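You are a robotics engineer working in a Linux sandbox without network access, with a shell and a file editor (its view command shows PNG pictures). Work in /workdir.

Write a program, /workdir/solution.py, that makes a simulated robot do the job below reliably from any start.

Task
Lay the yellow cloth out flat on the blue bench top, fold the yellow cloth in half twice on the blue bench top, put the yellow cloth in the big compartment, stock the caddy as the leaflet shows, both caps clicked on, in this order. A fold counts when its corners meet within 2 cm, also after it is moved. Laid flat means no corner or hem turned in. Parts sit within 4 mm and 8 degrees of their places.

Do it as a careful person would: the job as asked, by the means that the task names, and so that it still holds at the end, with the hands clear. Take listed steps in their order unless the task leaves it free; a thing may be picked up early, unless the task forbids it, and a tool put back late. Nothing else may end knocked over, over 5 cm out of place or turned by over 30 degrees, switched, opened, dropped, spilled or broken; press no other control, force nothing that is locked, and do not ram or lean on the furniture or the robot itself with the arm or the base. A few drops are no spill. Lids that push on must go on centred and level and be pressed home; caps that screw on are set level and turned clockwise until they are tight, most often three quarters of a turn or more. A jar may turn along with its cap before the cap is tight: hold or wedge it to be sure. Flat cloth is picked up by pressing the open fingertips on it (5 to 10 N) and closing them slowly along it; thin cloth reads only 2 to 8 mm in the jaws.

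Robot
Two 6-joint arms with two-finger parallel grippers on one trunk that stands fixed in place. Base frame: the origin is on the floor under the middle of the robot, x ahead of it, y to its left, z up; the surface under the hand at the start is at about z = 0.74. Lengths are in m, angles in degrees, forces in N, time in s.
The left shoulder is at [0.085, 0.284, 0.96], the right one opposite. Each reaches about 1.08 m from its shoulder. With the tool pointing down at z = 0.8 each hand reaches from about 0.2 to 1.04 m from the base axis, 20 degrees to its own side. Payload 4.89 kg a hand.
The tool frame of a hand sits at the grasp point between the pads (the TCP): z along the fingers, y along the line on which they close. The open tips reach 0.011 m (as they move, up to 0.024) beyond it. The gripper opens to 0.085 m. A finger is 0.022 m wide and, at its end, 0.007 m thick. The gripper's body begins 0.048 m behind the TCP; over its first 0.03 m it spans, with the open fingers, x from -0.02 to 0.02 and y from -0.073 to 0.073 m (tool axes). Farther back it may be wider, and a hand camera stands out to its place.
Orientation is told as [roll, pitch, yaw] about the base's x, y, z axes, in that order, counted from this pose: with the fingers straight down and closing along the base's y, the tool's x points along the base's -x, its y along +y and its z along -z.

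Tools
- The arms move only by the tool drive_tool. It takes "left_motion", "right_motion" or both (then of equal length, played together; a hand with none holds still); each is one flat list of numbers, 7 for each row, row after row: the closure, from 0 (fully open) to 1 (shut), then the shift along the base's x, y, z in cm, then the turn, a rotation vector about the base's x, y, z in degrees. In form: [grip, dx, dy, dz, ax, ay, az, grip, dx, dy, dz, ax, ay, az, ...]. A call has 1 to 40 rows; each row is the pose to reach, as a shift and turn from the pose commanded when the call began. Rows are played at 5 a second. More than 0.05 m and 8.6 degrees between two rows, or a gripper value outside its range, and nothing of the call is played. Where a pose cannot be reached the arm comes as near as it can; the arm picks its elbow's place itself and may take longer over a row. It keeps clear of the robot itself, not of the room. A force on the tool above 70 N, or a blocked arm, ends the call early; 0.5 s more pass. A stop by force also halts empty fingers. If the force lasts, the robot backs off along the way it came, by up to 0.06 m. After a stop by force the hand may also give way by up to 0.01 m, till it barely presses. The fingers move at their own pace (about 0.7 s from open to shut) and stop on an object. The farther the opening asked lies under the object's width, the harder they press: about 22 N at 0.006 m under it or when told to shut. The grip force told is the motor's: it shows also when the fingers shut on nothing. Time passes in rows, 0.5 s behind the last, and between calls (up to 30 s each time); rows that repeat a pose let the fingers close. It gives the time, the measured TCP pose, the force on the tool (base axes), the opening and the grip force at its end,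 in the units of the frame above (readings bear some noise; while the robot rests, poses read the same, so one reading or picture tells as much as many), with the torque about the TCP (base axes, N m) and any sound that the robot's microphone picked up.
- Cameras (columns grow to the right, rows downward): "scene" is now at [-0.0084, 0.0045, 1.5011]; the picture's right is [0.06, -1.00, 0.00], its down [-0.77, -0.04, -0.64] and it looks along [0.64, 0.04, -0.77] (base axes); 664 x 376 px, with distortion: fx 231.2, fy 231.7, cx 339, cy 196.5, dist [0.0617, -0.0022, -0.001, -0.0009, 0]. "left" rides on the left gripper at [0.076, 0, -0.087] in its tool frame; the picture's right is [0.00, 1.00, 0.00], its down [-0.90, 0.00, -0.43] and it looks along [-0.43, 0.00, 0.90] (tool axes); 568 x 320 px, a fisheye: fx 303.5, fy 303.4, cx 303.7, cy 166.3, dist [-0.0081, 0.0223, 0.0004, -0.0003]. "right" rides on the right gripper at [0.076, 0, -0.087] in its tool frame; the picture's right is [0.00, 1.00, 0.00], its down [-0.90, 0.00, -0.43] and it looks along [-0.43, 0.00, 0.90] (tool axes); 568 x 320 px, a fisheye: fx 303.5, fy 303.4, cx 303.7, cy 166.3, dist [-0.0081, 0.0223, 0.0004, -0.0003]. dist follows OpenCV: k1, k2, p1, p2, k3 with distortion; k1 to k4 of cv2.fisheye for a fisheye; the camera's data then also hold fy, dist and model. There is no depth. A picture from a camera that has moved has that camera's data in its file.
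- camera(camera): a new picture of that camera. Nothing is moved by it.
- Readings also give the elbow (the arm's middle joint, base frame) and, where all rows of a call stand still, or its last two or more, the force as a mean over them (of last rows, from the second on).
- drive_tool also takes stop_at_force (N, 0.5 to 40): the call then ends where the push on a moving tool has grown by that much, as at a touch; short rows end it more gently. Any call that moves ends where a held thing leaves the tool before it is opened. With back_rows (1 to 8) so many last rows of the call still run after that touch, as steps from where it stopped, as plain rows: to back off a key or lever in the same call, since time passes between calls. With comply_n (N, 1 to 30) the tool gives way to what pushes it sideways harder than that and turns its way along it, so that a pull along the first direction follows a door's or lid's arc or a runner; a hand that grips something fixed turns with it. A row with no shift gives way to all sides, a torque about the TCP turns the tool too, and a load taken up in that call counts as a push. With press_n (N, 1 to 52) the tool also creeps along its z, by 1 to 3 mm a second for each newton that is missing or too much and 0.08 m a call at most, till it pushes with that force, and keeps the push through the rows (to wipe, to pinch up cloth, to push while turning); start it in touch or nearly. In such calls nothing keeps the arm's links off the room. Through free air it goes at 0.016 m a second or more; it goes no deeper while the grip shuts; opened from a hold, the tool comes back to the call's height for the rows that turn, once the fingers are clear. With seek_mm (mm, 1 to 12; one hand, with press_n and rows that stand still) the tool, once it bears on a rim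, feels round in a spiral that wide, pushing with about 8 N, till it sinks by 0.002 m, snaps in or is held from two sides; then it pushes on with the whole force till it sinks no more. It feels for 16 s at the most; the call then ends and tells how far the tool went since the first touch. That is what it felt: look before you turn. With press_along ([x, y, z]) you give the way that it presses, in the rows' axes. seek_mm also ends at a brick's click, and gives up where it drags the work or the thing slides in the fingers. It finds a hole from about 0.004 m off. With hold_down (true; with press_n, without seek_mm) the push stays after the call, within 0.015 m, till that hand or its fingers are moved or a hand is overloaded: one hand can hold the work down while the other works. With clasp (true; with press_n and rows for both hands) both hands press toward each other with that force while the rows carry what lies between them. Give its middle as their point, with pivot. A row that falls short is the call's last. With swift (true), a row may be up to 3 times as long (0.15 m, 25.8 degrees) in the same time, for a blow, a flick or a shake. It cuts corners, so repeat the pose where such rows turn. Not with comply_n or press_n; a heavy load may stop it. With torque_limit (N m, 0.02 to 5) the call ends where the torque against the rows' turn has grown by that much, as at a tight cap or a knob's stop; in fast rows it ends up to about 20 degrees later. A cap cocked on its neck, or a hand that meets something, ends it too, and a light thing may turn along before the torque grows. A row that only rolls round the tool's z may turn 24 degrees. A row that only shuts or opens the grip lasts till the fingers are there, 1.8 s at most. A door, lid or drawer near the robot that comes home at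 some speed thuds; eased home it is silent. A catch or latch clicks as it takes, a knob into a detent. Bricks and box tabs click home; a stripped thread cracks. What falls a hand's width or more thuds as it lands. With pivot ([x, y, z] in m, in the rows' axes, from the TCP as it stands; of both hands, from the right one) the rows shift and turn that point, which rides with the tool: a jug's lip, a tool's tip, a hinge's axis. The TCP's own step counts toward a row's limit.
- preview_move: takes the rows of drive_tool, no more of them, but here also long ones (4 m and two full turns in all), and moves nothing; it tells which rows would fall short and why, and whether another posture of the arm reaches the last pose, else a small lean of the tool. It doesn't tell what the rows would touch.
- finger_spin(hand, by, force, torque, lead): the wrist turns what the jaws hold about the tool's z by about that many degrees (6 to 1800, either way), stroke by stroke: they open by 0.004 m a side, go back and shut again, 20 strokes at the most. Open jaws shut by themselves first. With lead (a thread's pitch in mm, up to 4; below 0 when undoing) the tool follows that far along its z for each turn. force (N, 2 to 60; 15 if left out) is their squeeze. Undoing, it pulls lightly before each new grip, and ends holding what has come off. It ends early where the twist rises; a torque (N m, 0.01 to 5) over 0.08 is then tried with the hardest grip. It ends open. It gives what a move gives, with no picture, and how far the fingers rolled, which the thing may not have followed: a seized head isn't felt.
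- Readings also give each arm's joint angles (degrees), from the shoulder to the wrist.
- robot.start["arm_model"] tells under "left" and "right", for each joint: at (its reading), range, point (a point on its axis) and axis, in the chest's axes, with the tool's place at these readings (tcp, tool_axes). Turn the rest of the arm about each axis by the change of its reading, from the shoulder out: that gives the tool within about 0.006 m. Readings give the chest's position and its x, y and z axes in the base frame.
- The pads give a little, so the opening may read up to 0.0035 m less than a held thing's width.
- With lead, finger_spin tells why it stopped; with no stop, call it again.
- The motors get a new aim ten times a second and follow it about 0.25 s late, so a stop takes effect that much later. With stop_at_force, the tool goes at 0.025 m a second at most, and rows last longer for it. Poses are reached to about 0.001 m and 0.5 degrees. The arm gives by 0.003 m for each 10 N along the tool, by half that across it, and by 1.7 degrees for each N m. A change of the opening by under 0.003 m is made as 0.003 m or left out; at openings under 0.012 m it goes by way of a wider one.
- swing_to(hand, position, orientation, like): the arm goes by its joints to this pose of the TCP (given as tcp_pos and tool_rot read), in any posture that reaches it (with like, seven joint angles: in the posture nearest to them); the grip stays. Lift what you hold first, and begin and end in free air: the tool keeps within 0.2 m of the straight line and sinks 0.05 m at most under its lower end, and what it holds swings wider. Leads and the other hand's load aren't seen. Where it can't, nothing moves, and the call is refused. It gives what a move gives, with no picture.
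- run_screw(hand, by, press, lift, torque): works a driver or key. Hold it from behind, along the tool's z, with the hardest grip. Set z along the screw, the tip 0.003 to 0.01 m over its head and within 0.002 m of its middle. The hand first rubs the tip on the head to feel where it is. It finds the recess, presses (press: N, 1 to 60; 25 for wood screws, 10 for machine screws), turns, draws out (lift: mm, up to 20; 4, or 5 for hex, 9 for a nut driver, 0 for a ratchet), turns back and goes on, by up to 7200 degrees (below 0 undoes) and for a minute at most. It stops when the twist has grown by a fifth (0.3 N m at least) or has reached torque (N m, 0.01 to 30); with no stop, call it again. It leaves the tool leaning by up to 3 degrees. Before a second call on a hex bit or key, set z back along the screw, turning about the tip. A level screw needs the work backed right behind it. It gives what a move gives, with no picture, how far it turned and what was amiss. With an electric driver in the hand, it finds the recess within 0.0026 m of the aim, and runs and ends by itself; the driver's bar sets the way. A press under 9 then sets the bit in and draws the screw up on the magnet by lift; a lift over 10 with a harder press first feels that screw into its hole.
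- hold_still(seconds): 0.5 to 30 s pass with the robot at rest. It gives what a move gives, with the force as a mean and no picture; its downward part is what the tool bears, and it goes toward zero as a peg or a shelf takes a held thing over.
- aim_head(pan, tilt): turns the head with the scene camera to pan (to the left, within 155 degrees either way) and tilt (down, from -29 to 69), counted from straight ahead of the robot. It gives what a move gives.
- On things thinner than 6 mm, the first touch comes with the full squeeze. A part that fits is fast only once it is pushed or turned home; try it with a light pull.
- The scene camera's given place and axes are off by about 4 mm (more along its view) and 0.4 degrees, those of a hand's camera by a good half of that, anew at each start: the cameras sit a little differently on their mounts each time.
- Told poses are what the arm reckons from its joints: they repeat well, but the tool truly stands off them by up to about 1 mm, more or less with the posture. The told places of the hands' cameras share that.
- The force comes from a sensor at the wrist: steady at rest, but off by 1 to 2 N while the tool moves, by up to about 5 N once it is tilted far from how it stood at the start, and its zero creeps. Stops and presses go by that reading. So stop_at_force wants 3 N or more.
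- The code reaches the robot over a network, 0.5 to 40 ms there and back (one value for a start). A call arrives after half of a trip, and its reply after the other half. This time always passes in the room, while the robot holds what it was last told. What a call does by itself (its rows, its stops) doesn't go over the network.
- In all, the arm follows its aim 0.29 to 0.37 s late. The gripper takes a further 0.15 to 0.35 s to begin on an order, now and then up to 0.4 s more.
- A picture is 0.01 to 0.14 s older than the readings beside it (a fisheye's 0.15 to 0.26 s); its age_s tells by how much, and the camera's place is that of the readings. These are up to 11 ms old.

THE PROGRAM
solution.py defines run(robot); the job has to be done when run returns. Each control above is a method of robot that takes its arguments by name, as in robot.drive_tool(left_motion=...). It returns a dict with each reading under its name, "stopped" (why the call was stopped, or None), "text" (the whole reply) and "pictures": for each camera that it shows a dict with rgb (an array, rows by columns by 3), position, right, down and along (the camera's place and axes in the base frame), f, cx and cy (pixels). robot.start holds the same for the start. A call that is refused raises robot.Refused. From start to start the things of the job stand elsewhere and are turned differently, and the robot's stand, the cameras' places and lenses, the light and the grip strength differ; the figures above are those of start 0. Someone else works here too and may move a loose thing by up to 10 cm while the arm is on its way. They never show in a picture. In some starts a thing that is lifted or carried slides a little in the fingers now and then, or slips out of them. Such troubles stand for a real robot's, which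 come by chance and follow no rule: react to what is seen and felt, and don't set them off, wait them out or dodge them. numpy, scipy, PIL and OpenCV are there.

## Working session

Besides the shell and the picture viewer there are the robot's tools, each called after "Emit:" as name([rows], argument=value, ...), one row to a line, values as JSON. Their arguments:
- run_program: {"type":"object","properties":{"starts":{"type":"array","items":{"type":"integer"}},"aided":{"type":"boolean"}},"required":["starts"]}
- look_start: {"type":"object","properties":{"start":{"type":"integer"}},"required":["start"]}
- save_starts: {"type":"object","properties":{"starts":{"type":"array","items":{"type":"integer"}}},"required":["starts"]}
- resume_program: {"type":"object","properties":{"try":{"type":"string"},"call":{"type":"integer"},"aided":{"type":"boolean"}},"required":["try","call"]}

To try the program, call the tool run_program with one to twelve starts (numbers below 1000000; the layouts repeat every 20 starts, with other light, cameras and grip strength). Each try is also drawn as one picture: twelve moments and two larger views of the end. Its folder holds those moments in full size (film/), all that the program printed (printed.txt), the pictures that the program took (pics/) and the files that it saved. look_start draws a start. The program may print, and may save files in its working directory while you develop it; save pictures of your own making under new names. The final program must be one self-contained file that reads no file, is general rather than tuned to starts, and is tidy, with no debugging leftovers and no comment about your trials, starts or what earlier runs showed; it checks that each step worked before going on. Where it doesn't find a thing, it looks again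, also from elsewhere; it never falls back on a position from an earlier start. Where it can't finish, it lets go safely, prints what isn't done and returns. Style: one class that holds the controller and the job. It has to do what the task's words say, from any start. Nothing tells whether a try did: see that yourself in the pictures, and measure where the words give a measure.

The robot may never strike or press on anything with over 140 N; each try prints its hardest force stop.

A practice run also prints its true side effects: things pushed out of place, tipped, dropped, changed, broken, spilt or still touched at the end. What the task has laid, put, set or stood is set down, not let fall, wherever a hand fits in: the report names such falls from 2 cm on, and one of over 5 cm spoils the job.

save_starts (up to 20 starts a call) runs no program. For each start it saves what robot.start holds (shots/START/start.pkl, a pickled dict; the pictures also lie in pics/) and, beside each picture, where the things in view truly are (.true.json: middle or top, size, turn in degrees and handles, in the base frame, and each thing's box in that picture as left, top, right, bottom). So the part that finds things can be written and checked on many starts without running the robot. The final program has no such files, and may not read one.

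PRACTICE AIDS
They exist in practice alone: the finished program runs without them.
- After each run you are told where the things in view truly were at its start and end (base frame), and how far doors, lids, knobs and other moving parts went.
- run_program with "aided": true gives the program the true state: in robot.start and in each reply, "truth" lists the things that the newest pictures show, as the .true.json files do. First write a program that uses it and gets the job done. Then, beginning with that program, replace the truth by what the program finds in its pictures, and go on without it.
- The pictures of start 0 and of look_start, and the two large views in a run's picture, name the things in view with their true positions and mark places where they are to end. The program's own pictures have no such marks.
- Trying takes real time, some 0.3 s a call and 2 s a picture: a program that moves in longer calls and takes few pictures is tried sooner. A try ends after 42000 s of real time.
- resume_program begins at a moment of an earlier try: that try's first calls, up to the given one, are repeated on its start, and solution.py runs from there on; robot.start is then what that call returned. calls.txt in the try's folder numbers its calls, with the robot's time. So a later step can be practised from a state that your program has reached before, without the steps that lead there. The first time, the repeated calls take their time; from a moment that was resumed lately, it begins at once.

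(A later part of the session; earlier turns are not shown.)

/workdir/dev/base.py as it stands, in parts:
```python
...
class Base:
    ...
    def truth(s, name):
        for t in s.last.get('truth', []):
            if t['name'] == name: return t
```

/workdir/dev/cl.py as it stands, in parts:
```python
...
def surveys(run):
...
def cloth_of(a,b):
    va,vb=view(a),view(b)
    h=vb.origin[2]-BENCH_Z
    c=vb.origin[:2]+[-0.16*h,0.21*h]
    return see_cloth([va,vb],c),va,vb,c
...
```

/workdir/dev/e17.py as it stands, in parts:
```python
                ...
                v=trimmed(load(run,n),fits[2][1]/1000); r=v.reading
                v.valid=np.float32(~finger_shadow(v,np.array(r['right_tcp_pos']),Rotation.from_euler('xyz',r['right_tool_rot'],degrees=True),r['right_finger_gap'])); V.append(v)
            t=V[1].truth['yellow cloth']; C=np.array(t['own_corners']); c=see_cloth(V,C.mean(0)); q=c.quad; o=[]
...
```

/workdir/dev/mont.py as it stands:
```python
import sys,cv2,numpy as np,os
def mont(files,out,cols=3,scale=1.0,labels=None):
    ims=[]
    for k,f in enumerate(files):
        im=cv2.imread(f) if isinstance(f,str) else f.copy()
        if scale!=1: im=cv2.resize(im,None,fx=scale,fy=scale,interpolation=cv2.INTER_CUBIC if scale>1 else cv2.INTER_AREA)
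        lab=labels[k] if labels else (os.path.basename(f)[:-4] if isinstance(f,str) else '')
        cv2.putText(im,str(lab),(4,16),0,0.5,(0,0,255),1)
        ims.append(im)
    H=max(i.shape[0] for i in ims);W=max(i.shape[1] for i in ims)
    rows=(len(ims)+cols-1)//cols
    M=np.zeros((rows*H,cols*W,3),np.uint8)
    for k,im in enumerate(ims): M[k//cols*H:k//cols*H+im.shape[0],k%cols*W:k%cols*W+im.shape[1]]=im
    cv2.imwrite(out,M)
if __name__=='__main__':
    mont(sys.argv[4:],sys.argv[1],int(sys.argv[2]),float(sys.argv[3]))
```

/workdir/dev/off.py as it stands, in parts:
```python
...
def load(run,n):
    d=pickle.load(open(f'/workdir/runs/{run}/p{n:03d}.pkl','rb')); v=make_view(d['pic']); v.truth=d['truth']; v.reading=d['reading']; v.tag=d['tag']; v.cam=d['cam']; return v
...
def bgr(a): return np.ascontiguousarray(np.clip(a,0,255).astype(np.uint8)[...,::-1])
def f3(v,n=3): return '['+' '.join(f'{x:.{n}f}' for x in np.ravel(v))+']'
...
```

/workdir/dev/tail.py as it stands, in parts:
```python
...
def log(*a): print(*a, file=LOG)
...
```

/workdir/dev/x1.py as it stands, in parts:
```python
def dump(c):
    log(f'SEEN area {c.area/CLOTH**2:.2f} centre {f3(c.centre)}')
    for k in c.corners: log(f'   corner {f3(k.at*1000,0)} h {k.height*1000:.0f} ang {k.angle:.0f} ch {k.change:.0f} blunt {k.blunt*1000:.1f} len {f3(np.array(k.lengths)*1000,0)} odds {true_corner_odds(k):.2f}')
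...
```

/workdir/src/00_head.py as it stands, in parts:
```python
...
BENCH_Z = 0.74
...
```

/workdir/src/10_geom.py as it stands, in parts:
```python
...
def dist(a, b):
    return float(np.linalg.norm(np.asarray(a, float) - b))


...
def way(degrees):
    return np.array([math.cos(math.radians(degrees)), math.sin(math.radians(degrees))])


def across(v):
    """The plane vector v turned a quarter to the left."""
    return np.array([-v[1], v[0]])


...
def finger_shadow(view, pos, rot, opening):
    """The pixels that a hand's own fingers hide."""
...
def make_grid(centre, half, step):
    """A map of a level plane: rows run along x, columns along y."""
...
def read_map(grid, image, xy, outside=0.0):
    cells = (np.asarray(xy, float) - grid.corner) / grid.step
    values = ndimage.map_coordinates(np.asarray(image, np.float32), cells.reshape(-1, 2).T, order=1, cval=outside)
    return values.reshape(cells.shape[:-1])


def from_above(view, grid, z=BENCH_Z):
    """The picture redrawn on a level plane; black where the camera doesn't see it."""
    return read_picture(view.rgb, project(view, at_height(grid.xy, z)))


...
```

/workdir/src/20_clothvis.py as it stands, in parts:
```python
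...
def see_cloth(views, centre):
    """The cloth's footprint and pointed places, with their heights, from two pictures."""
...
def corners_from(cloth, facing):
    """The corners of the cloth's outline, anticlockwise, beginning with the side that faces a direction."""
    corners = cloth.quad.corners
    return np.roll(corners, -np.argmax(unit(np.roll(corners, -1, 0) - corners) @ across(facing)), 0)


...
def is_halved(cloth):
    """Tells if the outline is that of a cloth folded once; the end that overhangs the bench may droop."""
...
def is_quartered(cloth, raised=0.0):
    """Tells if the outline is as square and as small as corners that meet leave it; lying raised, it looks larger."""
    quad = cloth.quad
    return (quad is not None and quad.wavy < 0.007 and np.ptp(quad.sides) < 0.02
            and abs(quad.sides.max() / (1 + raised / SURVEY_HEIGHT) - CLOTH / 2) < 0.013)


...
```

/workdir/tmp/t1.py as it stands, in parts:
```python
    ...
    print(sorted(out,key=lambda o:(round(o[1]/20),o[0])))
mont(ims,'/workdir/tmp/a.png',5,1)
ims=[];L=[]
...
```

```bash
cd /workdir && cat > dev/e45.py <<'EOF'
exec(open('/workdir/dev/off.py').read())
import re
from scipy.spatial.transform import Rotation as R
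rows=[]
for run in sorted(os.path.basename(d) for k in ('048','051','062','064','065') for d in glob.glob(f'/workdir/runs/{k}_*')):
    L=open(f'/workdir/runs/{run}/log.txt').read().split('\n'); last=None; seq=[]
    for l in L:
        m=re.match(r'#(\d+) camera',l)
        if m: last=int(m[1])
        if '> survey_cloth ->' in l: seq.append(('s',last,l))
        for n in ('fold_once','fold_again','stow'):
            if f'> {n} ->' in l: seq.append((n,last,l))
    for i in range(len(seq)-4):
        if [s[0] for s in seq[i:i+5]]==['s','fold_once','s','fold_again','s']:
            try: T=[np.array(pickle.load(open(f'/workdir/runs/{run}/p{seq[i+k][1]:03d}.pkl','rb'))['truth']['yellow cloth']['own_corners']) for k in (0,2,4)]
            except Exception as e: print(run,'missing'); continue
            F,H,Q=T; c=F.mean(0); d=(F-c)[:,:2]
            order=[int(np.argmax(d@v)) for v in ([1,1],[-1,1],[-1,-1],[1,-1])]
            F,H,Q=F[order],H[order],Q[order]
            if np.linalg.norm(Q[:,None]-Q,axis=-1).max()>.1: continue
            b=re.search(r'blunt ([\d.]+)',seq[i][2])
            diag=[dist(F[0,:2],F[2,:2]),dist(F[1,:2],F[3,:2])]
            rel=(Q-Q[3])[:,:2]; o=way(100); rel=np.c_[-rel@o,rel@across(o)]
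            print(run[1:3],run[9:].rjust(3),'ids',''.join(map(str,order)),'b',b and b[1].rjust(4),'diag',f3(np.array(diag)*1e3,0),'z',f3((F[:,2]-.74)*1e3,0).ljust(13),'| out(right,near) FL NL NR',*[f3(r*1e3,0).ljust(9) for r in rel[:3]],'z',f3((Q[:,2]-.74)*1e3,0).ljust(13),'max %.0f'%(1e3*np.linalg.norm(Q[:,None]-Q,axis=-1).max()))
EOF
python dev/e45.py
```

```text
48 100 ids 2103 b  4.0 diag [421 412] z [5 3 2 4]     | out(right,near) FL NL NR [15 -4]   [11 1]    [13 1]    z [7 5 4 1]     max 17
48 102 ids 3210 b  5.9 diag [412 416] z [1 1 1 6]     | out(right,near) FL NL NR [-8 2]    [-2 2]    [-3 -2]   z [9 6 4 1]     max 12
48 103 ids 1032 b  6.2 diag [413 415] z [1 3 1 4]     | out(right,near) FL NL NR [-11 4]   [-6 8]    [-1 1]    z [12 12 5 5]   max 14
48  93 ids 0321 b  3.9 diag [419 415] z [1 1 5 1]     | out(right,near) FL NL NR [11 -6]   [9 -3]    [5 -0]    z [8 8 6 1]     max 15
48  95 ids 1032 b  3.9 diag [414 417] z [1 1 1 5]     | out(right,near) FL NL NR [-4 -1]   [2 -1]    [-3 2]    z [6 4 2 1]     max 7
48  97 ids 2103 b  6.1 diag [414 410] z [4 4 1 1]     | out(right,near) FL NL NR [-2 -0]   [-7 -2]   [2 -1]    z [20 16 2 1]   max 19
48  98 ids 2103 b  6.3 diag [417 409] z [6 4 11 4]    | out(right,near) FL NL NR [7 -5]    [6 1]     [8 -2]    z [16 11 11 4]  max 15
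48  99 ids 2103 b  2.0 diag [419 416] z [1 1 3 1]     | out(right,near) FL NL NR [10 -0]   [6 5]     [8 -1]    z [7 7 3 1]     max 12
51 104 ids 2103 b  3.9 diag [415 412] z [1 1 6 1]     | out(right,near) FL NL NR [14 -11]  [11 -4]   [6 1]     z [13 15 5 2]   max 21
51 105 ids 3210 b  4.1 diag [410 418] z [1 4 13 1]    | out(right,near) FL NL NR [-11 8]   [-3 12]   [-4 3]    z [9 8 6 3]     max 15
51 105 ids 2103 b  2.3 diag [417 415] z [8 5 1 1]     | out(right,near) FL NL NR [-3 -1]   [-0 1]    [4 -1]    z [16 6 4 2]    max 14
51 106 ids 0321 b  6.5 diag [419 399] z [6 1 9 13]    | out(right,near) FL NL NR [2 4]     [-0 7]    [10 -1]   z [13 13 6 1]   max 15
51 106 ids 3210 b 11.2 diag [395 414] z [1 1 17 1]    | out(right,near) FL NL NR [-16 7]   [-8 11]   [-4 -4]   z [15 14 14 5]  max 20
51 107 ids 1032 b  4.1 diag [413 415] z [1 1 1 4]     | out(right,near) FL NL NR [-1 -3]   [5 2]     [-1 1]    z [11 10 2 1]   max 11
51 107 ids 2103 b  5.1 diag [419 411] z [7 1 4 15]    | out(right,near) FL NL NR [12 -8]   [12 -2]   [3 1]     z [18 13 4 2]   max 21
51 108 ids 3012 b  3.8 diag [410 418] z [9 6 1 3]     | out(right,near) FL NL NR [3 -1]    [14 0]    [1 -10]   z [14 2 2 1]    max 17
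51 108 ids 3012 b 10.3 diag [398 414] z [10 6 1 1]    | out(right,near) FL NL NR [-13 -5]  [5 5]     [-2 -0]   z [16 7 3 1]    max 23
51 109 ids 2103 b  4.1 diag [417 414] z [13 1 1 1]    | out(right,near) FL NL NR [-1 2]    [0 4]     [7 -2]    z [15 9 2 2]    max 16
51 110 ids 0321 b  7.3 diag [417 409] z [2 1 6 1]     | out(right,near) FL NL NR [5 -4]    [5 -2]    [6 0]     z [15 14 5 4]   max 13
51 110 ids 3210 b  4.7 diag [414 416] z [1 3 1 2]     | out(right,near) FL NL NR [-9 6]    [0 5]     [2 -2]    z [12 11 2 1]   max 17
51 111 ids 2103 b  4.0 diag [412 410] z [9 10 7 7]    | out(right,near) FL NL NR [3 -4]    [2 -2]    [3 -1]    z [18 11 9 1]   max 18
51 112 ids 2103 b  3.3 diag [419 413] z [7 1 7 1]     | out(right,near) FL NL NR [14 -18]  [8 -3]    [5 1]     z [11 14 7 2]   max 25
51 118 ids 2103 b  2.5 diag [421 416] z [6 1 1 1]     | out(right,near) FL NL NR [7 -10]   [10 -6]   [4 -1]    z [12 8 2 1]    max 16
51 121 ids 2301 b  5.1 diag [419 409] z [3 10 2 1]    | out(right,near) FL NL NR [1 -5]    [-1 1]    [7 -2]    z [12 2 1 1]    max 13
51 121 ids 1032 b  4.9 diag [413 418] z [8 5 1 1]     | out(right,near) FL NL NR [-9 3]    [-8 5]    [8 -15]   z [15 8 1 8]    max 28
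62 122 ids 3210 b  5.3 diag [412 418] z [1 1 1 1]     | out(right,near) FL NL NR [-7 -5]   [1 -3]    [-2 1]    z [10 8 3 1]    max 13
62 123 ids 3012 b  6.5 diag [403 416] z [1 13 14 2]   | out(right,near) FL NL NR [-1 -5]   [6 -6]    [0 0]     z [11 11 8 4]   max 11
62 124 ids 2103 b  3.8 diag [419 416] z [4 1 1 3]     | out(right,near) FL NL NR [6 -8]    [1 2]     [7 -2]    z [11 9 1 1]    max 14
62 132 ids 2103 b  6.2 diag [415 412] z [1 1 1 1]     | out(right,near) FL NL NR [-4 -3]   [-8 -2]   [4 -2]    z [13 10 3 3]   max 14
62 133 ids 0321 b  5.0 diag [416 405] z [9 1 2 4]     | out(right,near) FL NL NR [1 -5]    [1 -2]    [10 -4]   z [16 14 4 3]   max 15
62 134 ids 1032 b  5.1 diag [412 415] z [1 8 1 5]     | out(right,near) FL NL NR [-7 -0]   [1 -1]    [-2 -4]   z [12 5 3 1]    max 13
62 135 ids 3210 b  3.9 diag [412 416] z [8 7 1 2]     | out(right,near) FL NL NR [-7 -3]   [2 -3]    [-3 1]    z [13 2 2 1]    max 14
62 136 ids 3210 b  4.9 diag [410 414] z [1 1 13 1]    | out(right,near) FL NL NR [-12 1]   [2 1]     [2 1]     z [21 12 11 8]  max 18
62 137 ids 2103 b  3.6 diag [422 413] z [3 1 1 1]     | out(right,near) FL NL NR [6 1]     [4 4]     [8 -2]    z [11 5 2 1]    max 12
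62 139 ids 3210 b  3.6 diag [418 418] z [1 1 1 8]     | out(right,near) FL NL NR [0 0]     [4 1]     [-2 -0]   z [10 9 4 1]    max 9
62 141 ids 1032 b  6.7 diag [408 412] z [1 12 4 2]    | out(right,near) FL NL NR [-8 -0]   [3 -1]    [1 1]     z [12 9 2 1]    max 14
64 160 ids 1032 b  2.9 diag [413 420] z [1 4 1 1]     | out(right,near) FL NL NR [1 -6]    [8 -6]    [-3 -2]   z [9 10 3 1]    max 14
64 161 ids 0321 b  5.4 diag [411 409] z [5 2 8 2]     | out(right,near) FL NL NR [0 -1]    [1 1]     [4 -2]    z [11 10 7 1]   max 10
64 165 ids 3210 b  4.6 diag [409 416] z [2 4 2 4]     | out(right,near) FL NL NR [-12 -2]  [-6 -2]   [-4 -3]   z [14 10 4 1]   max 18
64 166 ids 3210 b  4.7 diag [414 414] z [1 2 1 4]     | out(right,near) FL NL NR [-7 -0]   [-2 -0]   [-3 4]    z [11 11 2 1]   max 12
64 167 ids 0321 b  3.1 diag [419 413] z [1 6 1 1]     | out(right,near) FL NL NR [2 -3]    [2 0]     [3 -2]    z [11 7 2 1]    max 11
64 168 ids 1230 b  5.1 diag [414 419] z [1 1 9 6]     | out(right,near) FL NL NR [6 4]     [10 4]    [-6 1]    z [8 7 3 1]     max 17
64 169 ids 0321 b  4.6 diag [416 412] z [7 4 8 1]     | out(right,near) FL NL NR [15 6]    [16 11]   [1 -1]    z [13 8 4 1]    max 21
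64 170 ids 2103 b  4.6 diag [413 415] z [11 1 5 1]    | out(right,near) FL NL NR [-2 -2]   [-1 -0]   [3 -2]    z [18 15 3 2]   max 16
64 171 ids 2103 b  9.9 diag [411 403] z [9 1 11 12]   | out(right,near) FL NL NR [5 -10]   [-8 -27]  [6 -5]    z [21 11 11 4]  max 29
64 178 ids 3210 b  5.6 diag [415 414] z [1 1 1 1]     | out(right,near) FL NL NR [-17 26]  [-8 24]   [-4 11]   z [5 3 1 5]     max 31
64 179 ids 2103 b  5.1 diag [417 415] z [7 1 3 1]     | out(right,near) FL NL NR [5 -2]    [6 2]     [5 2]     z [14 9 5 2]    max 13
65 181 ids 3210 b  7.0 diag [408 412] z [1 3 1 13]    | out(right,near) FL NL NR [-1 -6]   [8 -7]    [-7 4]    z [11 12 2 1]   max 21
65 182 ids 3210 b  5.1 diag [415 417] z [6 1 3 5]     | out(right,near) FL NL NR [-7 1]    [0 3]     [-1 1]    z [13 8 6 1]    max 14
65 183 ids 2103 b  3.9 diag [418 413] z [3 1 2 1]     | out(right,near) FL NL NR [10 -6]   [8 -2]    [8 -2]    z [17 14 4 4]   max 18
65 184 ids 2103 b  2.2 diag [419 413] z [1 1 1 4]     | out(right,near) FL NL NR [8 -2]    [7 2]     [6 0]     z [8 8 3 1]     max 11
65 184 ids 3210 b  4.8 diag [415 416] z [1 1 1 1]     | out(right,near) FL NL NR [-2 3]    [-0 2]    [-3 -1]   z [9 7 3 1]     max 9
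65 187 ids 2103 b  6.2 diag [418 409] z [1 1 1 1]     | out(right,near) FL NL NR [-4 0]    [-7 -4]   [3 -1]    z [20 17 4 3]   max 18
65 188 ids 2301 b  2.5 diag [420 416] z [7 3 9 2]     | out(right,near) FL NL NR [-1 2]    [-1 3]    [4 -1]    z [15 14 8 1]   max 14
65 189 ids 0321 b  5.0 diag [417 407] z [2 1 4 12]    | out(right,near) FL NL NR [4 -10]   [1 -1]    [11 -14]  z [12 6 6 1]    max 19
65 191 ids 3210 b  3.6 diag [414 414] z [1 4 8 11]    | out(right,near) FL NL NR [-7 4]    [-4 6]    [-1 -1]   z [12 11 7 2]   max 13
65 192 ids 0321 b  6.9 diag [419 405] z [3 16 1 1]    | out(right,near) FL NL NR [-2 3]    [-9 -12]  [1 -2]    z [12 4 2 1]    max 18
65 194 ids 2103 b  4.2 diag [417 407] z [2 13 2 1]    | out(right,near) FL NL NR [0 -1]    [5 1]     [2 0]     z [11 3 3 1]    max 10
65 195 ids 3210 b  4.9 diag [409 416] z [1 7 1 5]     | out(right,near) FL NL NR [-12 -16] [6 -5]    [-5 -1]   z [7 4 3 1]     max 22
65 197 ids 2103 b  3.5 diag [419 412] z [6 1 7 10]    | out(right,near) FL NL NR [8 -8]    [8 -3]    [4 -0]    z [17 12 11 1]  max 20
```

```bash
cd /workdir && cat > dev/e46.py <<'EOF'
exec(open('/workdir/dev/off.py').read())
import re
out=[]
for run in sorted(os.path.basename(d) for k in ('051','062','064','065') for d in glob.glob(f'/workdir/runs/{k}_*')):
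    L=open(f'/workdir/runs/{run}/log.txt').read().split('\n'); last=None; seq=[]
    for l in L:
        m=re.match(r'#(\d+) camera',l)
        if m: last=int(m[1])
        if '> survey_cloth ->' in l: seq.append(('s',last,l))
        for n in ('fold_once','fold_again','stow'):
            if f'> {n} ->' in l: seq.append((n,last,l))
    for i in range(len(seq)-4):
        if [s[0] for s in seq[i:i+5]]==['s','fold_once','s','fold_again','s']:
            st=[]
            for k in (0,2,4):
                n=seq[i+k][1]; V=[load(run,n-2),load(run,n)]
                for v in V:
                    r=v.reading; v.valid=np.float32(~finger_shadow(v,np.array(r['right_tcp_pos']),Rotation.from_euler('xyz',r['right_tool_rot'],degrees=True),r['right_finger_gap']))
                st.append((V,np.array(V[1].truth['yellow cloth']['own_corners'])))
            Q=st[2][1]; m=1e3*np.linalg.norm(Q[:,None]-Q,axis=-1).max()
            if m<100: out.append((run,m,[([dict(rgb=np.uint8(v.rgb),**{k:x for k,x in vars(v).items() if k not in('rgb','truth','valid')},valid=np.uint8(v.valid)) for v in V],C) for V,C in st]))
pickle.dump(out,open('/workdir/tmp/folds.pkl','wb')); print(len(out))
tiles=[]
for run,m,st in sorted(out,key=lambda o:-o[1])[:24]:
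    V,Q=st[2]
    for d in V[:1]:
        v=SimpleNamespace(**d); v.rgb=np.float32(v.rgb)
        g=make_grid(np.median(Q[:,:2],0)+[.012,.015],0.045,0.045/120)
        im=cv2.resize(bgr(from_above(v,g))[::-1,::-1].copy(),(240,240))
        cv2.putText(im,f'{run[9:]} {m:.0f}',(3,14),0,0.5,(255,255,255),1); tiles.append(im)
cv2.imwrite('/workdir/tmp/a.png',np.vstack([np.hstack(tiles[i:i+6]) for i in range(0,24,6)]))
EOF
python dev/e46.py
```

```text
52
```

View /workdir/tmp/a.png

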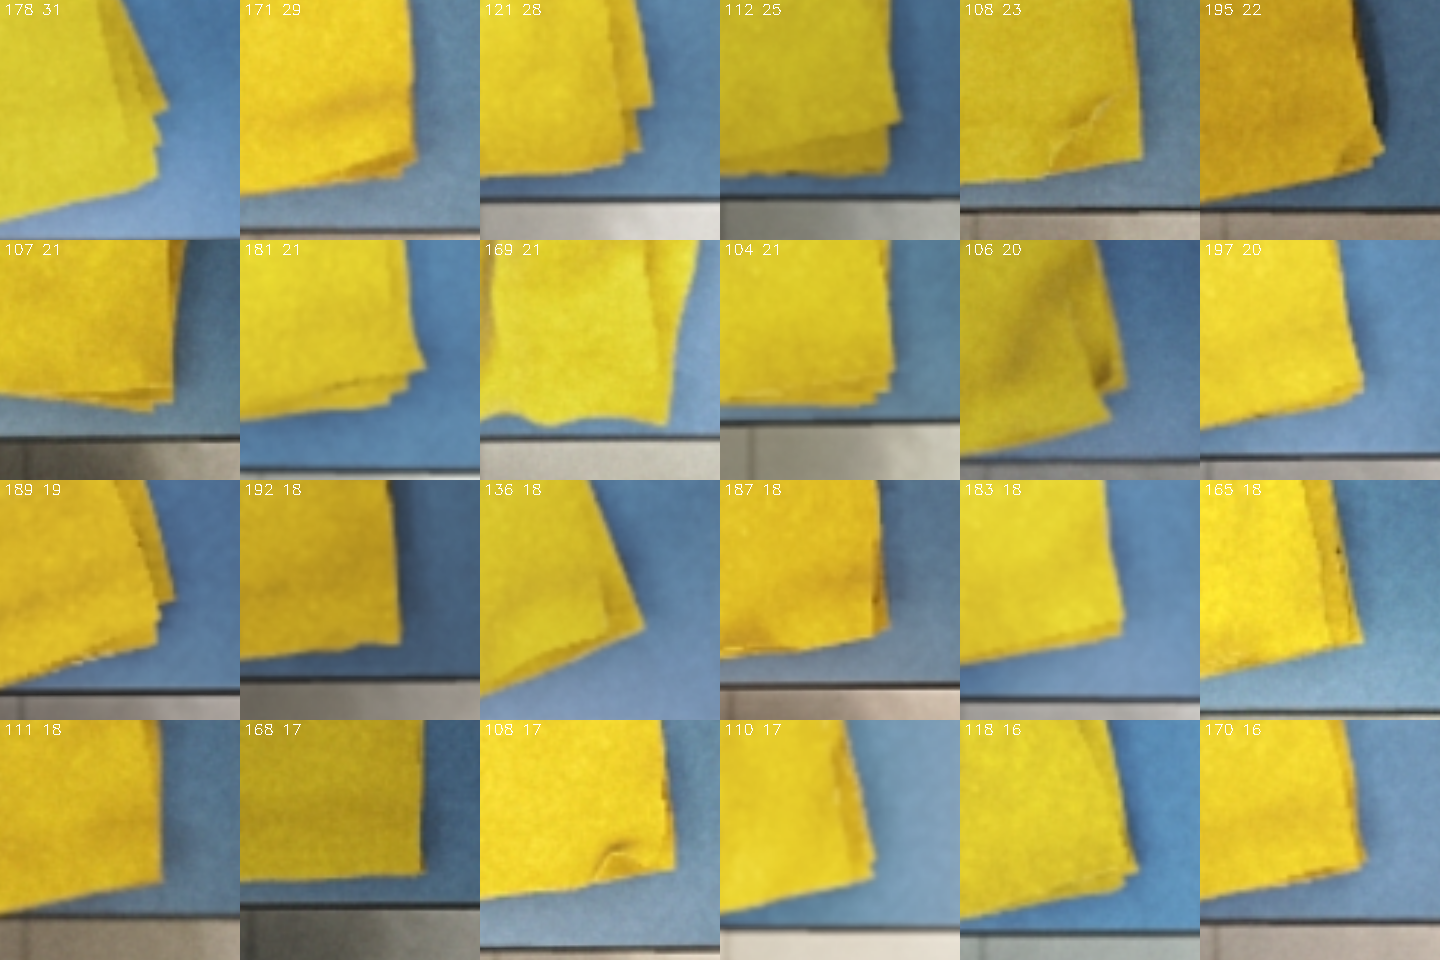

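```bash
cd /workdir && for r in 080_start202 081_start201 085_start220 086_start220 087_start220; do echo "== $r"; grep RES runs/$r/log.txt | cut -c1-170 | head -44; done; sed -n '/^def exp/,$p' dev/x46.py
```

```text
== 080_start202
RES start [19 -4 -20][25 -5 -10]
RES bent [1 -1 -30][3 -6 -29] [-0.1 -1.7 -0.8]
RES prebent [16 -4 -28][25 -8 -21]
RES B (-0.027, -0.049, -0.001) [16 -4 -28][25 -8 -21] [2.6 -1.8 0.6]
RES B (-0.024, -0.02, 0.009) [25 -1 -4][32 -7 0] [2.1 -2.3 -0.3]
RES B (-0.03, 0.002, 0.007) [29 -8 21][33 -10 20] [2.2 -2.5 0.8]
RES B (-0.03, 0.002, 0) [23 -7 21][30 -10 23] [2.3 -2.5 0.5]
RES B left [18 -6 -25][28 -8 -20]
RES bent [1 -4 -35][3 -9 -37] [-1.7 -1.4 1.2]
RES prebent [9 -11 -39][20 -12 -37]
RES A (-0.024, -0.044, 0) [10 -14 -38][20 -17 -37] [2.5 -1.8 0.3]
RES A (-0.024, -0.017, 0) [9 -14 -12][20 -17 -10] [2.7 -3.1 0.4]
RES A (-0.03, 0.002, 0) [9 -20 7][20 -22 10] [2.6 -2.5 -0.3]
RES A left [7 -14 -37][15 -14 -36]
== 081_start201
RES survey released [159 149 138 152] [301 -496 16][313 -468 22][295 -490 2][287 -485 1]  max 37
RES edge 0.28 -0.24:++ -0.195:++ -0.15:++ -0.1:++ -0.05:++ 0:++
RES edge 0.275 -0.24:++ -0.195:++ -0.15:++ -0.1:++ -0.05:++ 0:++
RES edge 0.27 -0.24:-- -0.195:-- -0.15:-- -0.1:-- -0.05:-- 0:--
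== 085_start220
RES start [0.363 -0.044] [10 -16 -20][18 -7 -15] [417 -348 2][370 -60 -20][362 -51 -15][406 -341 1]
RES now (-0.026, -0.048, 0) [10 -16 -20][18 -7 -15] [1.4 0.5 0.1]
RES now (-0.0245, -0.034, 0.0045) [10 -16 -20][18 -7 -15] [1.4 -0.2 0.6]
RES now (-0.023, -0.02, 0.009) [12 -16 -19][20 -7 -9] [1.5 0.0 0.3]
RES now (-0.03, 0.002, 0) [1 -23 -6][11 -14 14] [1.4 -0.1 0.0]
RES now left [4 -19 -20][12 -8 -14]
== 086_start220
RES start [0.363 -0.045] [10 -15 -20][18 -6 -15] [417 -348 2][370 -60 -20][362 -51 -15][406 -341 1]
RES (-0.028, -0.048, -0.002) [10 -15 -20][18 -6 -15] [1.4 -0.1 0.5]
RES (-0.028, -0.029, -0.002) [12 -15 -19][18 -6 -11] [1.1 0.1 0.2]
RES (-0.025, -0.01, 0.011) [25 -14 -2][29 -7 4] [1.9 -0.2 -0.1]
RES (-0.03, 0.002, 0.005) [21 -21 10][24 -9 20] [1.8 -0.5 0.4]
RES shut 2.8 [22 -23 10][24 -7 24] tip [21 -31 5]
RES held 2.4 2.8 [414 -345 3][399 -319 26][402 -333 37][403 -338 2]  tips [522 -290 9][397 -311 18]
RES survey folded [155 152 148 151] [412 -348 2][401 -324 21][401 -348 16][400 -341 1]  max 33
== 087_start220
RES start [0.363 -0.044] [10 -16 -20][18 -7 -15] [417 -348 2][370 -60 -20][362 -51 -15][406 -341 1]
RES (-0.035, -0.052, -0.002) [10 -16 -20][18 -7 -15] [1.1 0.3 0.7]
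RES (-0.035, -0.034, -0.002) [12 -16 -19][18 -7 -11] [1.3 -0.1 0.0]
RES (-0.029, -0.012, 0.012) [26 -16 -2][29 -8 5] [1.7 -0.4 0.4]
RES (-0.032, 0.002, 0.008) [22 -19 12][25 -10 20] [1.4 0.0 -0.1]
RES shut 2.4 [22 -20 13][23 -8 22] tip [24 -33 5]
RES held 2.4 2.4 [418 -346 3][405 -327 29][407 -337 36][406 -340 2]  tips [527 -296 9][399 -316 18]
RES survey folded [156 152 147 151] [418 -346 2][402 -331 13][405 -345 13][406 -341 1]  max 25
def exp(j,p):
    prep(j,p)
    trial(j,p,'now',HEM_SCOOP[:3]+((-.0245,-.034,.0045),)+HEM_SCOOP[3:])
```

```bash
cd /workdir/dev && cat > e47.py <<'EOF'
from cl import *
import pickle
FIN={212:14,213:18,214:14,215:28,216:9,217:14,218:14,219:10,220:48,221:16,222:10,223:12}
out=[]
for run,m,st in pickle.load(open('/workdir/tmp/folds.pkl','rb')):
    S=[]
    for V,C in st:
        views=[]
        for d in V:
            v=SimpleNamespace(**d); v.rgb=np.float32(v.rgb); v.valid=np.float32(v.valid); views.append(v)
        h=views[1].origin[2]-BENCH_Z
        S.append((see_cloth(views,views[1].origin[:2]+[-0.16*h,0.21*h]),views,C))
    out.append((run[9:],m,S))
for run in sorted(os.path.basename(d) for d in glob.glob('/workdir/runs/082_*')):
    S=[cloth_of(a,b) for a,b in surveys(run)]
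    k=next(k for k in range(1,len(S)) if is_halved(S[k][0]) and S[k-1][0].spread>.9)
    out.append((run[9:],FIN[int(run[9:])],[(s[0],[s[1],s[2]],None) for s in S[k-1:k+2]]))
def mark(cl,views,sig,inset):
    K=corners_from(cl,way(90)); g=make_grid(K[2],0.09,0.001)
    inside=ndimage.distance_transform_edt(read_map(cl.grid,cl.mask,g.xy)>.5)*g.step
    d=np.linalg.norm(g.xy-K[2],axis=-1); r=[]
    for v in views:
        b=np.log(from_above(v,g,BENCH_Z+.005)[...,:2].mean(-1)+1).astype(np.float32)
        hp=np.abs(cv2.GaussianBlur(b,(0,0),sig)-cv2.GaussianBlur(b,(0,0),2.5*sig))
        r.append(hp[(inside>inset)&(d<.06)].max())
    return r
for name,m,S in sorted(out,key=lambda o:-o[1]):
    (f,_,_),(h,_,HC),(q,V,_)=S
    if h.quad is None or q.quad is None: print(name,m,'noquad'); continue
    K=corners_from(h,way(90)); o=[np.argmin(np.linalg.norm(h.quad.corners-x,axis=1)) for x in K]
    pair=''
    if HC is not None:
        i=np.argsort(HC[:,1]); pair='R %2.0f L %2.0f'%(1e3*dist(HC[i[0]],HC[i[1]]),1e3*dist(HC[i[2]],HC[i[3]]))
    print(name,'%2.0f'%m,'H',is_halved(h)*1,'blunt NL NR',np.round(h.quad.blunt[o][1:3]*1e3),'sides',np.round(h.quad.sides[o]*1e3),pair,'| Q',is_quartered(q)*1,'b %.0f'%(1e3*q.quad.blunt.max()),'mark',np.round(np.array(mark(q,V,1.5,.016))*100,1))
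EOF
python e47.py 2>&1 | tr -s ' ' | cut -c1-130
```

```text
220 48 H 1 blunt NL NR [11. 12.] sides [142. 306. 151. 295.] | Q 1 b 7 mark [ 5.4 21.9]
178 31 H 1 blunt NL NR [10. 7.] sides [150. 303. 133. 293.] R 13 L 5 | Q 1 b 12 mark [3.2 3.2]
171 29 H 1 blunt NL NR [17. 7.] sides [149. 296. 149. 296.] R 10 L 20 | Q 1 b 5 mark [3.2 2.7]
215 28 H 1 blunt NL NR [10. 6.] sides [148. 298. 148. 295.] | Q 1 b 8 mark [2. 2.1]
121 28 H 1 blunt NL NR [9. 9.] sides [144. 300. 145. 293.] R 21 L 18 | Q 1 b 9 mark [2.7 2.9]
112 25 H 1 blunt NL NR [13. 6.] sides [142. 300. 149. 294.] R 9 L 6 | Q 1 b 4 mark [2.9 2.3]
108 23 H 1 blunt NL NR [13. 9.] sides [145. 300. 149. 296.] R 3 L 17 | Q 1 b 6 mark [6. 9.9]
195 22 H 1 blunt NL NR [2. 5.] sides [149. 298. 149. 297.] R 8 L 16 | Q 1 b 5 mark [2.7 2.5]
107 21 H 1 blunt NL NR [9. 6.] sides [143. 298. 151. 295.] R 5 L 9 | Q 1 b 5 mark [2.1 2.5]
181 21 H 1 blunt NL NR [7. 6.] sides [146. 300. 144. 297.] R 10 L 3 | Q 1 b 8 mark [1.4 1.4]
169 21 H 1 blunt NL NR [10. 6.] sides [147. 302. 149. 299.] R 9 L 13 | Q 0 b 23 mark [6.2 6.5]
104 21 H 1 blunt NL NR [11. 8.] sides [140. 302. 152. 298.] R 7 L 5 | Q 1 b 6 mark [1.6 1.5]
106 20 H 1 blunt NL NR [5. 6.] sides [149. 294. 144. 294.] R 18 L 5 | Q 1 b 10 mark [3.8 3.1]
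197 20 H 1 blunt NL NR [14. 6.] sides [146. 299. 149. 299.] R 15 L 6 | Q 1 b 4 mark [1.8 1.5]
189 19 H 1 blunt NL NR [12. 13.] sides [152. 310. 145. 302.] R 20 L 18 | Q 0 b 12 mark [3.1 3.3]
192 18 H 1 blunt NL NR [10. 5.] sides [148. 303. 149. 298.] R 2 L 21 | Q 1 b 7 mark [3.5 3.4]
213 18 H 1 blunt NL NR [5. 3.] sides [150. 298. 145. 298.] | Q 1 b 5 mark [1.2 1. ]
136 18 H 1 blunt NL NR [9. 7.] sides [149. 302. 146. 298.] R 6 L 5 | Q 1 b 2 mark [1.7 1.6]
187 18 H 1 blunt NL NR [13. 6.] sides [146. 303. 150. 298.] R 5 L 13 | Q 1 b 6 mark [2.4 2.1]
183 18 H 1 blunt NL NR [12. 5.] sides [147. 298. 148. 298.] R 9 L 7 | Q 1 b 4 mark [1.6 1.9]
165 18 H 1 blunt NL NR [7. 9.] sides [139. 303. 151. 297.] R 16 L 3 | Q 1 b 2 mark [2.2 3. ]
111 18 H 1 blunt NL NR [10. 4.] sides [150. 296. 149. 298.] R 14 L 12 | Q 1 b 7 mark [2.5 2.6]
168 17 H 1 blunt NL NR [6. 4.] sides [151. 300. 148. 298.] R 13 L 1 | Q 1 b 3 mark [2.1 2.9]
108 17 H 1 blunt NL NR [7. 7.] sides [141. 299. 149. 296.] R 12 L 11 | Q 1 b 3 mark [2.6 3.2]
110 17 H 1 blunt NL NR [12. 9.] sides [146. 299. 150. 297.] R 3 L 4 | Q 1 b 3 mark [1.4 1.3]
118 16 H 1 blunt NL NR [14. 8.] sides [137. 302. 152. 293.] R 5 L 9 | Q 1 b 5 mark [1.8 2.2]
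170 16 H 1 blunt NL NR [11. 3.] sides [150. 300. 148. 300.] R 4 L 13 | Q 1 b 3 mark [1.7 1.6]
109 16 H 1 blunt NL NR [12. 3.] sides [149. 300. 147. 298.] R 8 L 11 | Q 1 b 5 mark [2.4 2.8]
221 16 H 1 blunt NL NR [10. 6.] sides [145. 297. 148. 294.] | Q 1 b 6 mark [2. 1.7]
106 15 H 1 blunt NL NR [11. 6.] sides [150. 304. 145. 290.] R 17 L 13 | Q 1 b 10 mark [2.2 2.8]
133 15 H 1 blunt NL NR [15. 7.] sides [148. 307. 147. 298.] R 10 L 8 | Q 1 b 4 mark [2.1 2.5]
105 15 H 1 blunt NL NR [11. 8.] sides [145. 307. 149. 299.] R 10 L 5 | Q 1 b 3 mark [1.4 1.8]
105 14 H 1 blunt NL NR [8. 5.] sides [148. 306. 150. 300.] R 6 L 13 | Q 1 b 5 mark [2.6 2.7]
135 14 H 1 blunt NL NR [4. 8.] sides [144. 298. 151. 295.] R 5 L 16 | Q 1 b 3 mark [1.2 1.4]
188 14 H 1 blunt NL NR [10. 8.] sides [138. 298. 151. 290.] R 10 L 9 | Q 1 b 3 mark [1.6 1.6]
124 14 H 1 blunt NL NR [11. 6.] sides [146. 307. 152. 298.] R 8 L 9 | Q 1 b 5 mark [1.9 1.5]
132 14 H 1 blunt NL NR [15. 6.] sides [149. 300. 150. 294.] R 3 L 9 | Q 1 b 3 mark [1.9 2. ]
182 14 H 1 blunt NL NR [5. 4.] sides [149. 300. 148. 298.] R 8 L 13 | Q 1 b 2 mark [2.1 1.9]
212 14 H 1 blunt NL NR [17. 5.] sides [147. 302. 149. 298.] | Q 1 b 5 mark [1.3 1.4]
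214 14 H 1 blunt NL NR [14. 4.] sides [148. 304. 147. 296.] | Q 1 b 4 mark [2. 1.9]
217 14 H 1 blunt NL NR [14. 3.] sides [149. 297. 147. 295.] | Q 1 b 5 mark [2.3 2.7]
218 14 H 1 blunt NL NR [9. 6.] sides [148. 302. 147. 293.] | Q 1 b 11 mark [2.2 2.4]
141 14 H 1 blunt NL NR [8. 5.] sides [147. 301. 148. 295.] R 6 L 9 | Q 1 b 4 mark [1.7 1.5]
160 14 H 1 blunt NL NR [5. 4.] sides [147. 301. 149. 298.] R 5 L 4 | Q 1 b 7 mark [1.5 1.9]
179 13 H 1 blunt NL NR [16. 3.] sides [147. 294. 148. 296.] R 7 L 8 | Q 1 b 4 mark [1.8 2. ]
121 13 H 1 blunt NL NR [14. 3.] sides [149. 306. 146. 294.] R 9 L 22 | Q 1 b 6 mark [2.7 2.7]
134 13 H 1 blunt NL NR [6. 4.] sides [148. 299. 148. 298.] R 6 L 7 | Q 1 b 3 mark [2. 3.2]
110 13 H 1 blunt NL NR [13. 4.] sides [149. 296. 148. 297.] R 8 L 9 | Q 1 b 3 mark [2.8 1.6]
122 13 H 1 blunt NL NR [12. 5.] sides [145. 298. 149. 296.] R 4 L 3 | Q 1 b 3 mark [1.4 1.7]
191 13 H 1 blunt NL NR [14. 7.] sides [145. 302. 151. 298.] R 7 L 5 | Q 1 b 3 mark [1.7 2.1]
166 12 H 1 blunt NL NR [10. 6.] sides [149. 302. 148. 294.] R 5 L 2 | Q 1 b 3 mark [1.6 1.7]
223 12 H 1 blunt NL NR [5. 8.] sides [139. 299. 148. 290.] | Q 1 b 4 mark [1.7 1.9]
137 12 H 1 blunt NL NR [12. 5.] sides [144. 305. 150. 299.] R 10 L 7 | Q 1 b 4 mark [1.2 1.2]
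123 11 H 1 blunt NL NR [8. 3.] sides [150. 302. 148. 301.] R 16 L 11 | Q 1 b 10 mark [2.8 2.1]
184 11 H 1 blunt NL NR [14. 7.] sides [141. 304. 152. 298.] R 8 L 5 | Q 1 b 8 mark [1.9 1.7]
167 11 H 1 blunt NL NR [5. 4.] sides [150. 302. 149. 295.] R 3 L 8 | Q 1 b 3 mark [2.8 2.9]
107 11 H 1 blunt NL NR [16. 6.] sides [149. 299. 148. 294.] R 2 L 3 | Q 1 b 3 mark [1.7 2.5]
161 10 H 1 blunt NL NR [11. 9.] sides [142. 303. 153. 301.] R 9 L 8 | Q 1 b 4 mark [3. 1.9]
194 10 H 1 blunt NL NR [7. 8.] sides [142. 304. 151. 299.] R 4 L 19 | Q 1 b 5 mark [1.7 1.8]
219 10 H 1 blunt NL NR [14. 5.] sides [148. 300. 150. 295.] | Q 1 b 7 mark [2. 2.5]
222 10 H 1 blunt NL NR [5. 6.] sides [144. 296. 150. 295.] | Q 1 b 3 mark [1. 1.3]
139 9 H 1 blunt NL NR [9. 4.] sides [148. 299. 148. 296.] R 4 L 2 | Q 1 b 3 mark [0.9 0.6]
216 9 H 1 blunt NL NR [7. 5.] sides [149. 303. 149. 296.] | Q 1 b 6 mark [1.4 2.2]
184 9 H 1 blunt NL NR [10. 6.] sides [146. 301. 150. 297.] R 5 L 5 | Q 1 b 3 mark [1.1 1.4]
```

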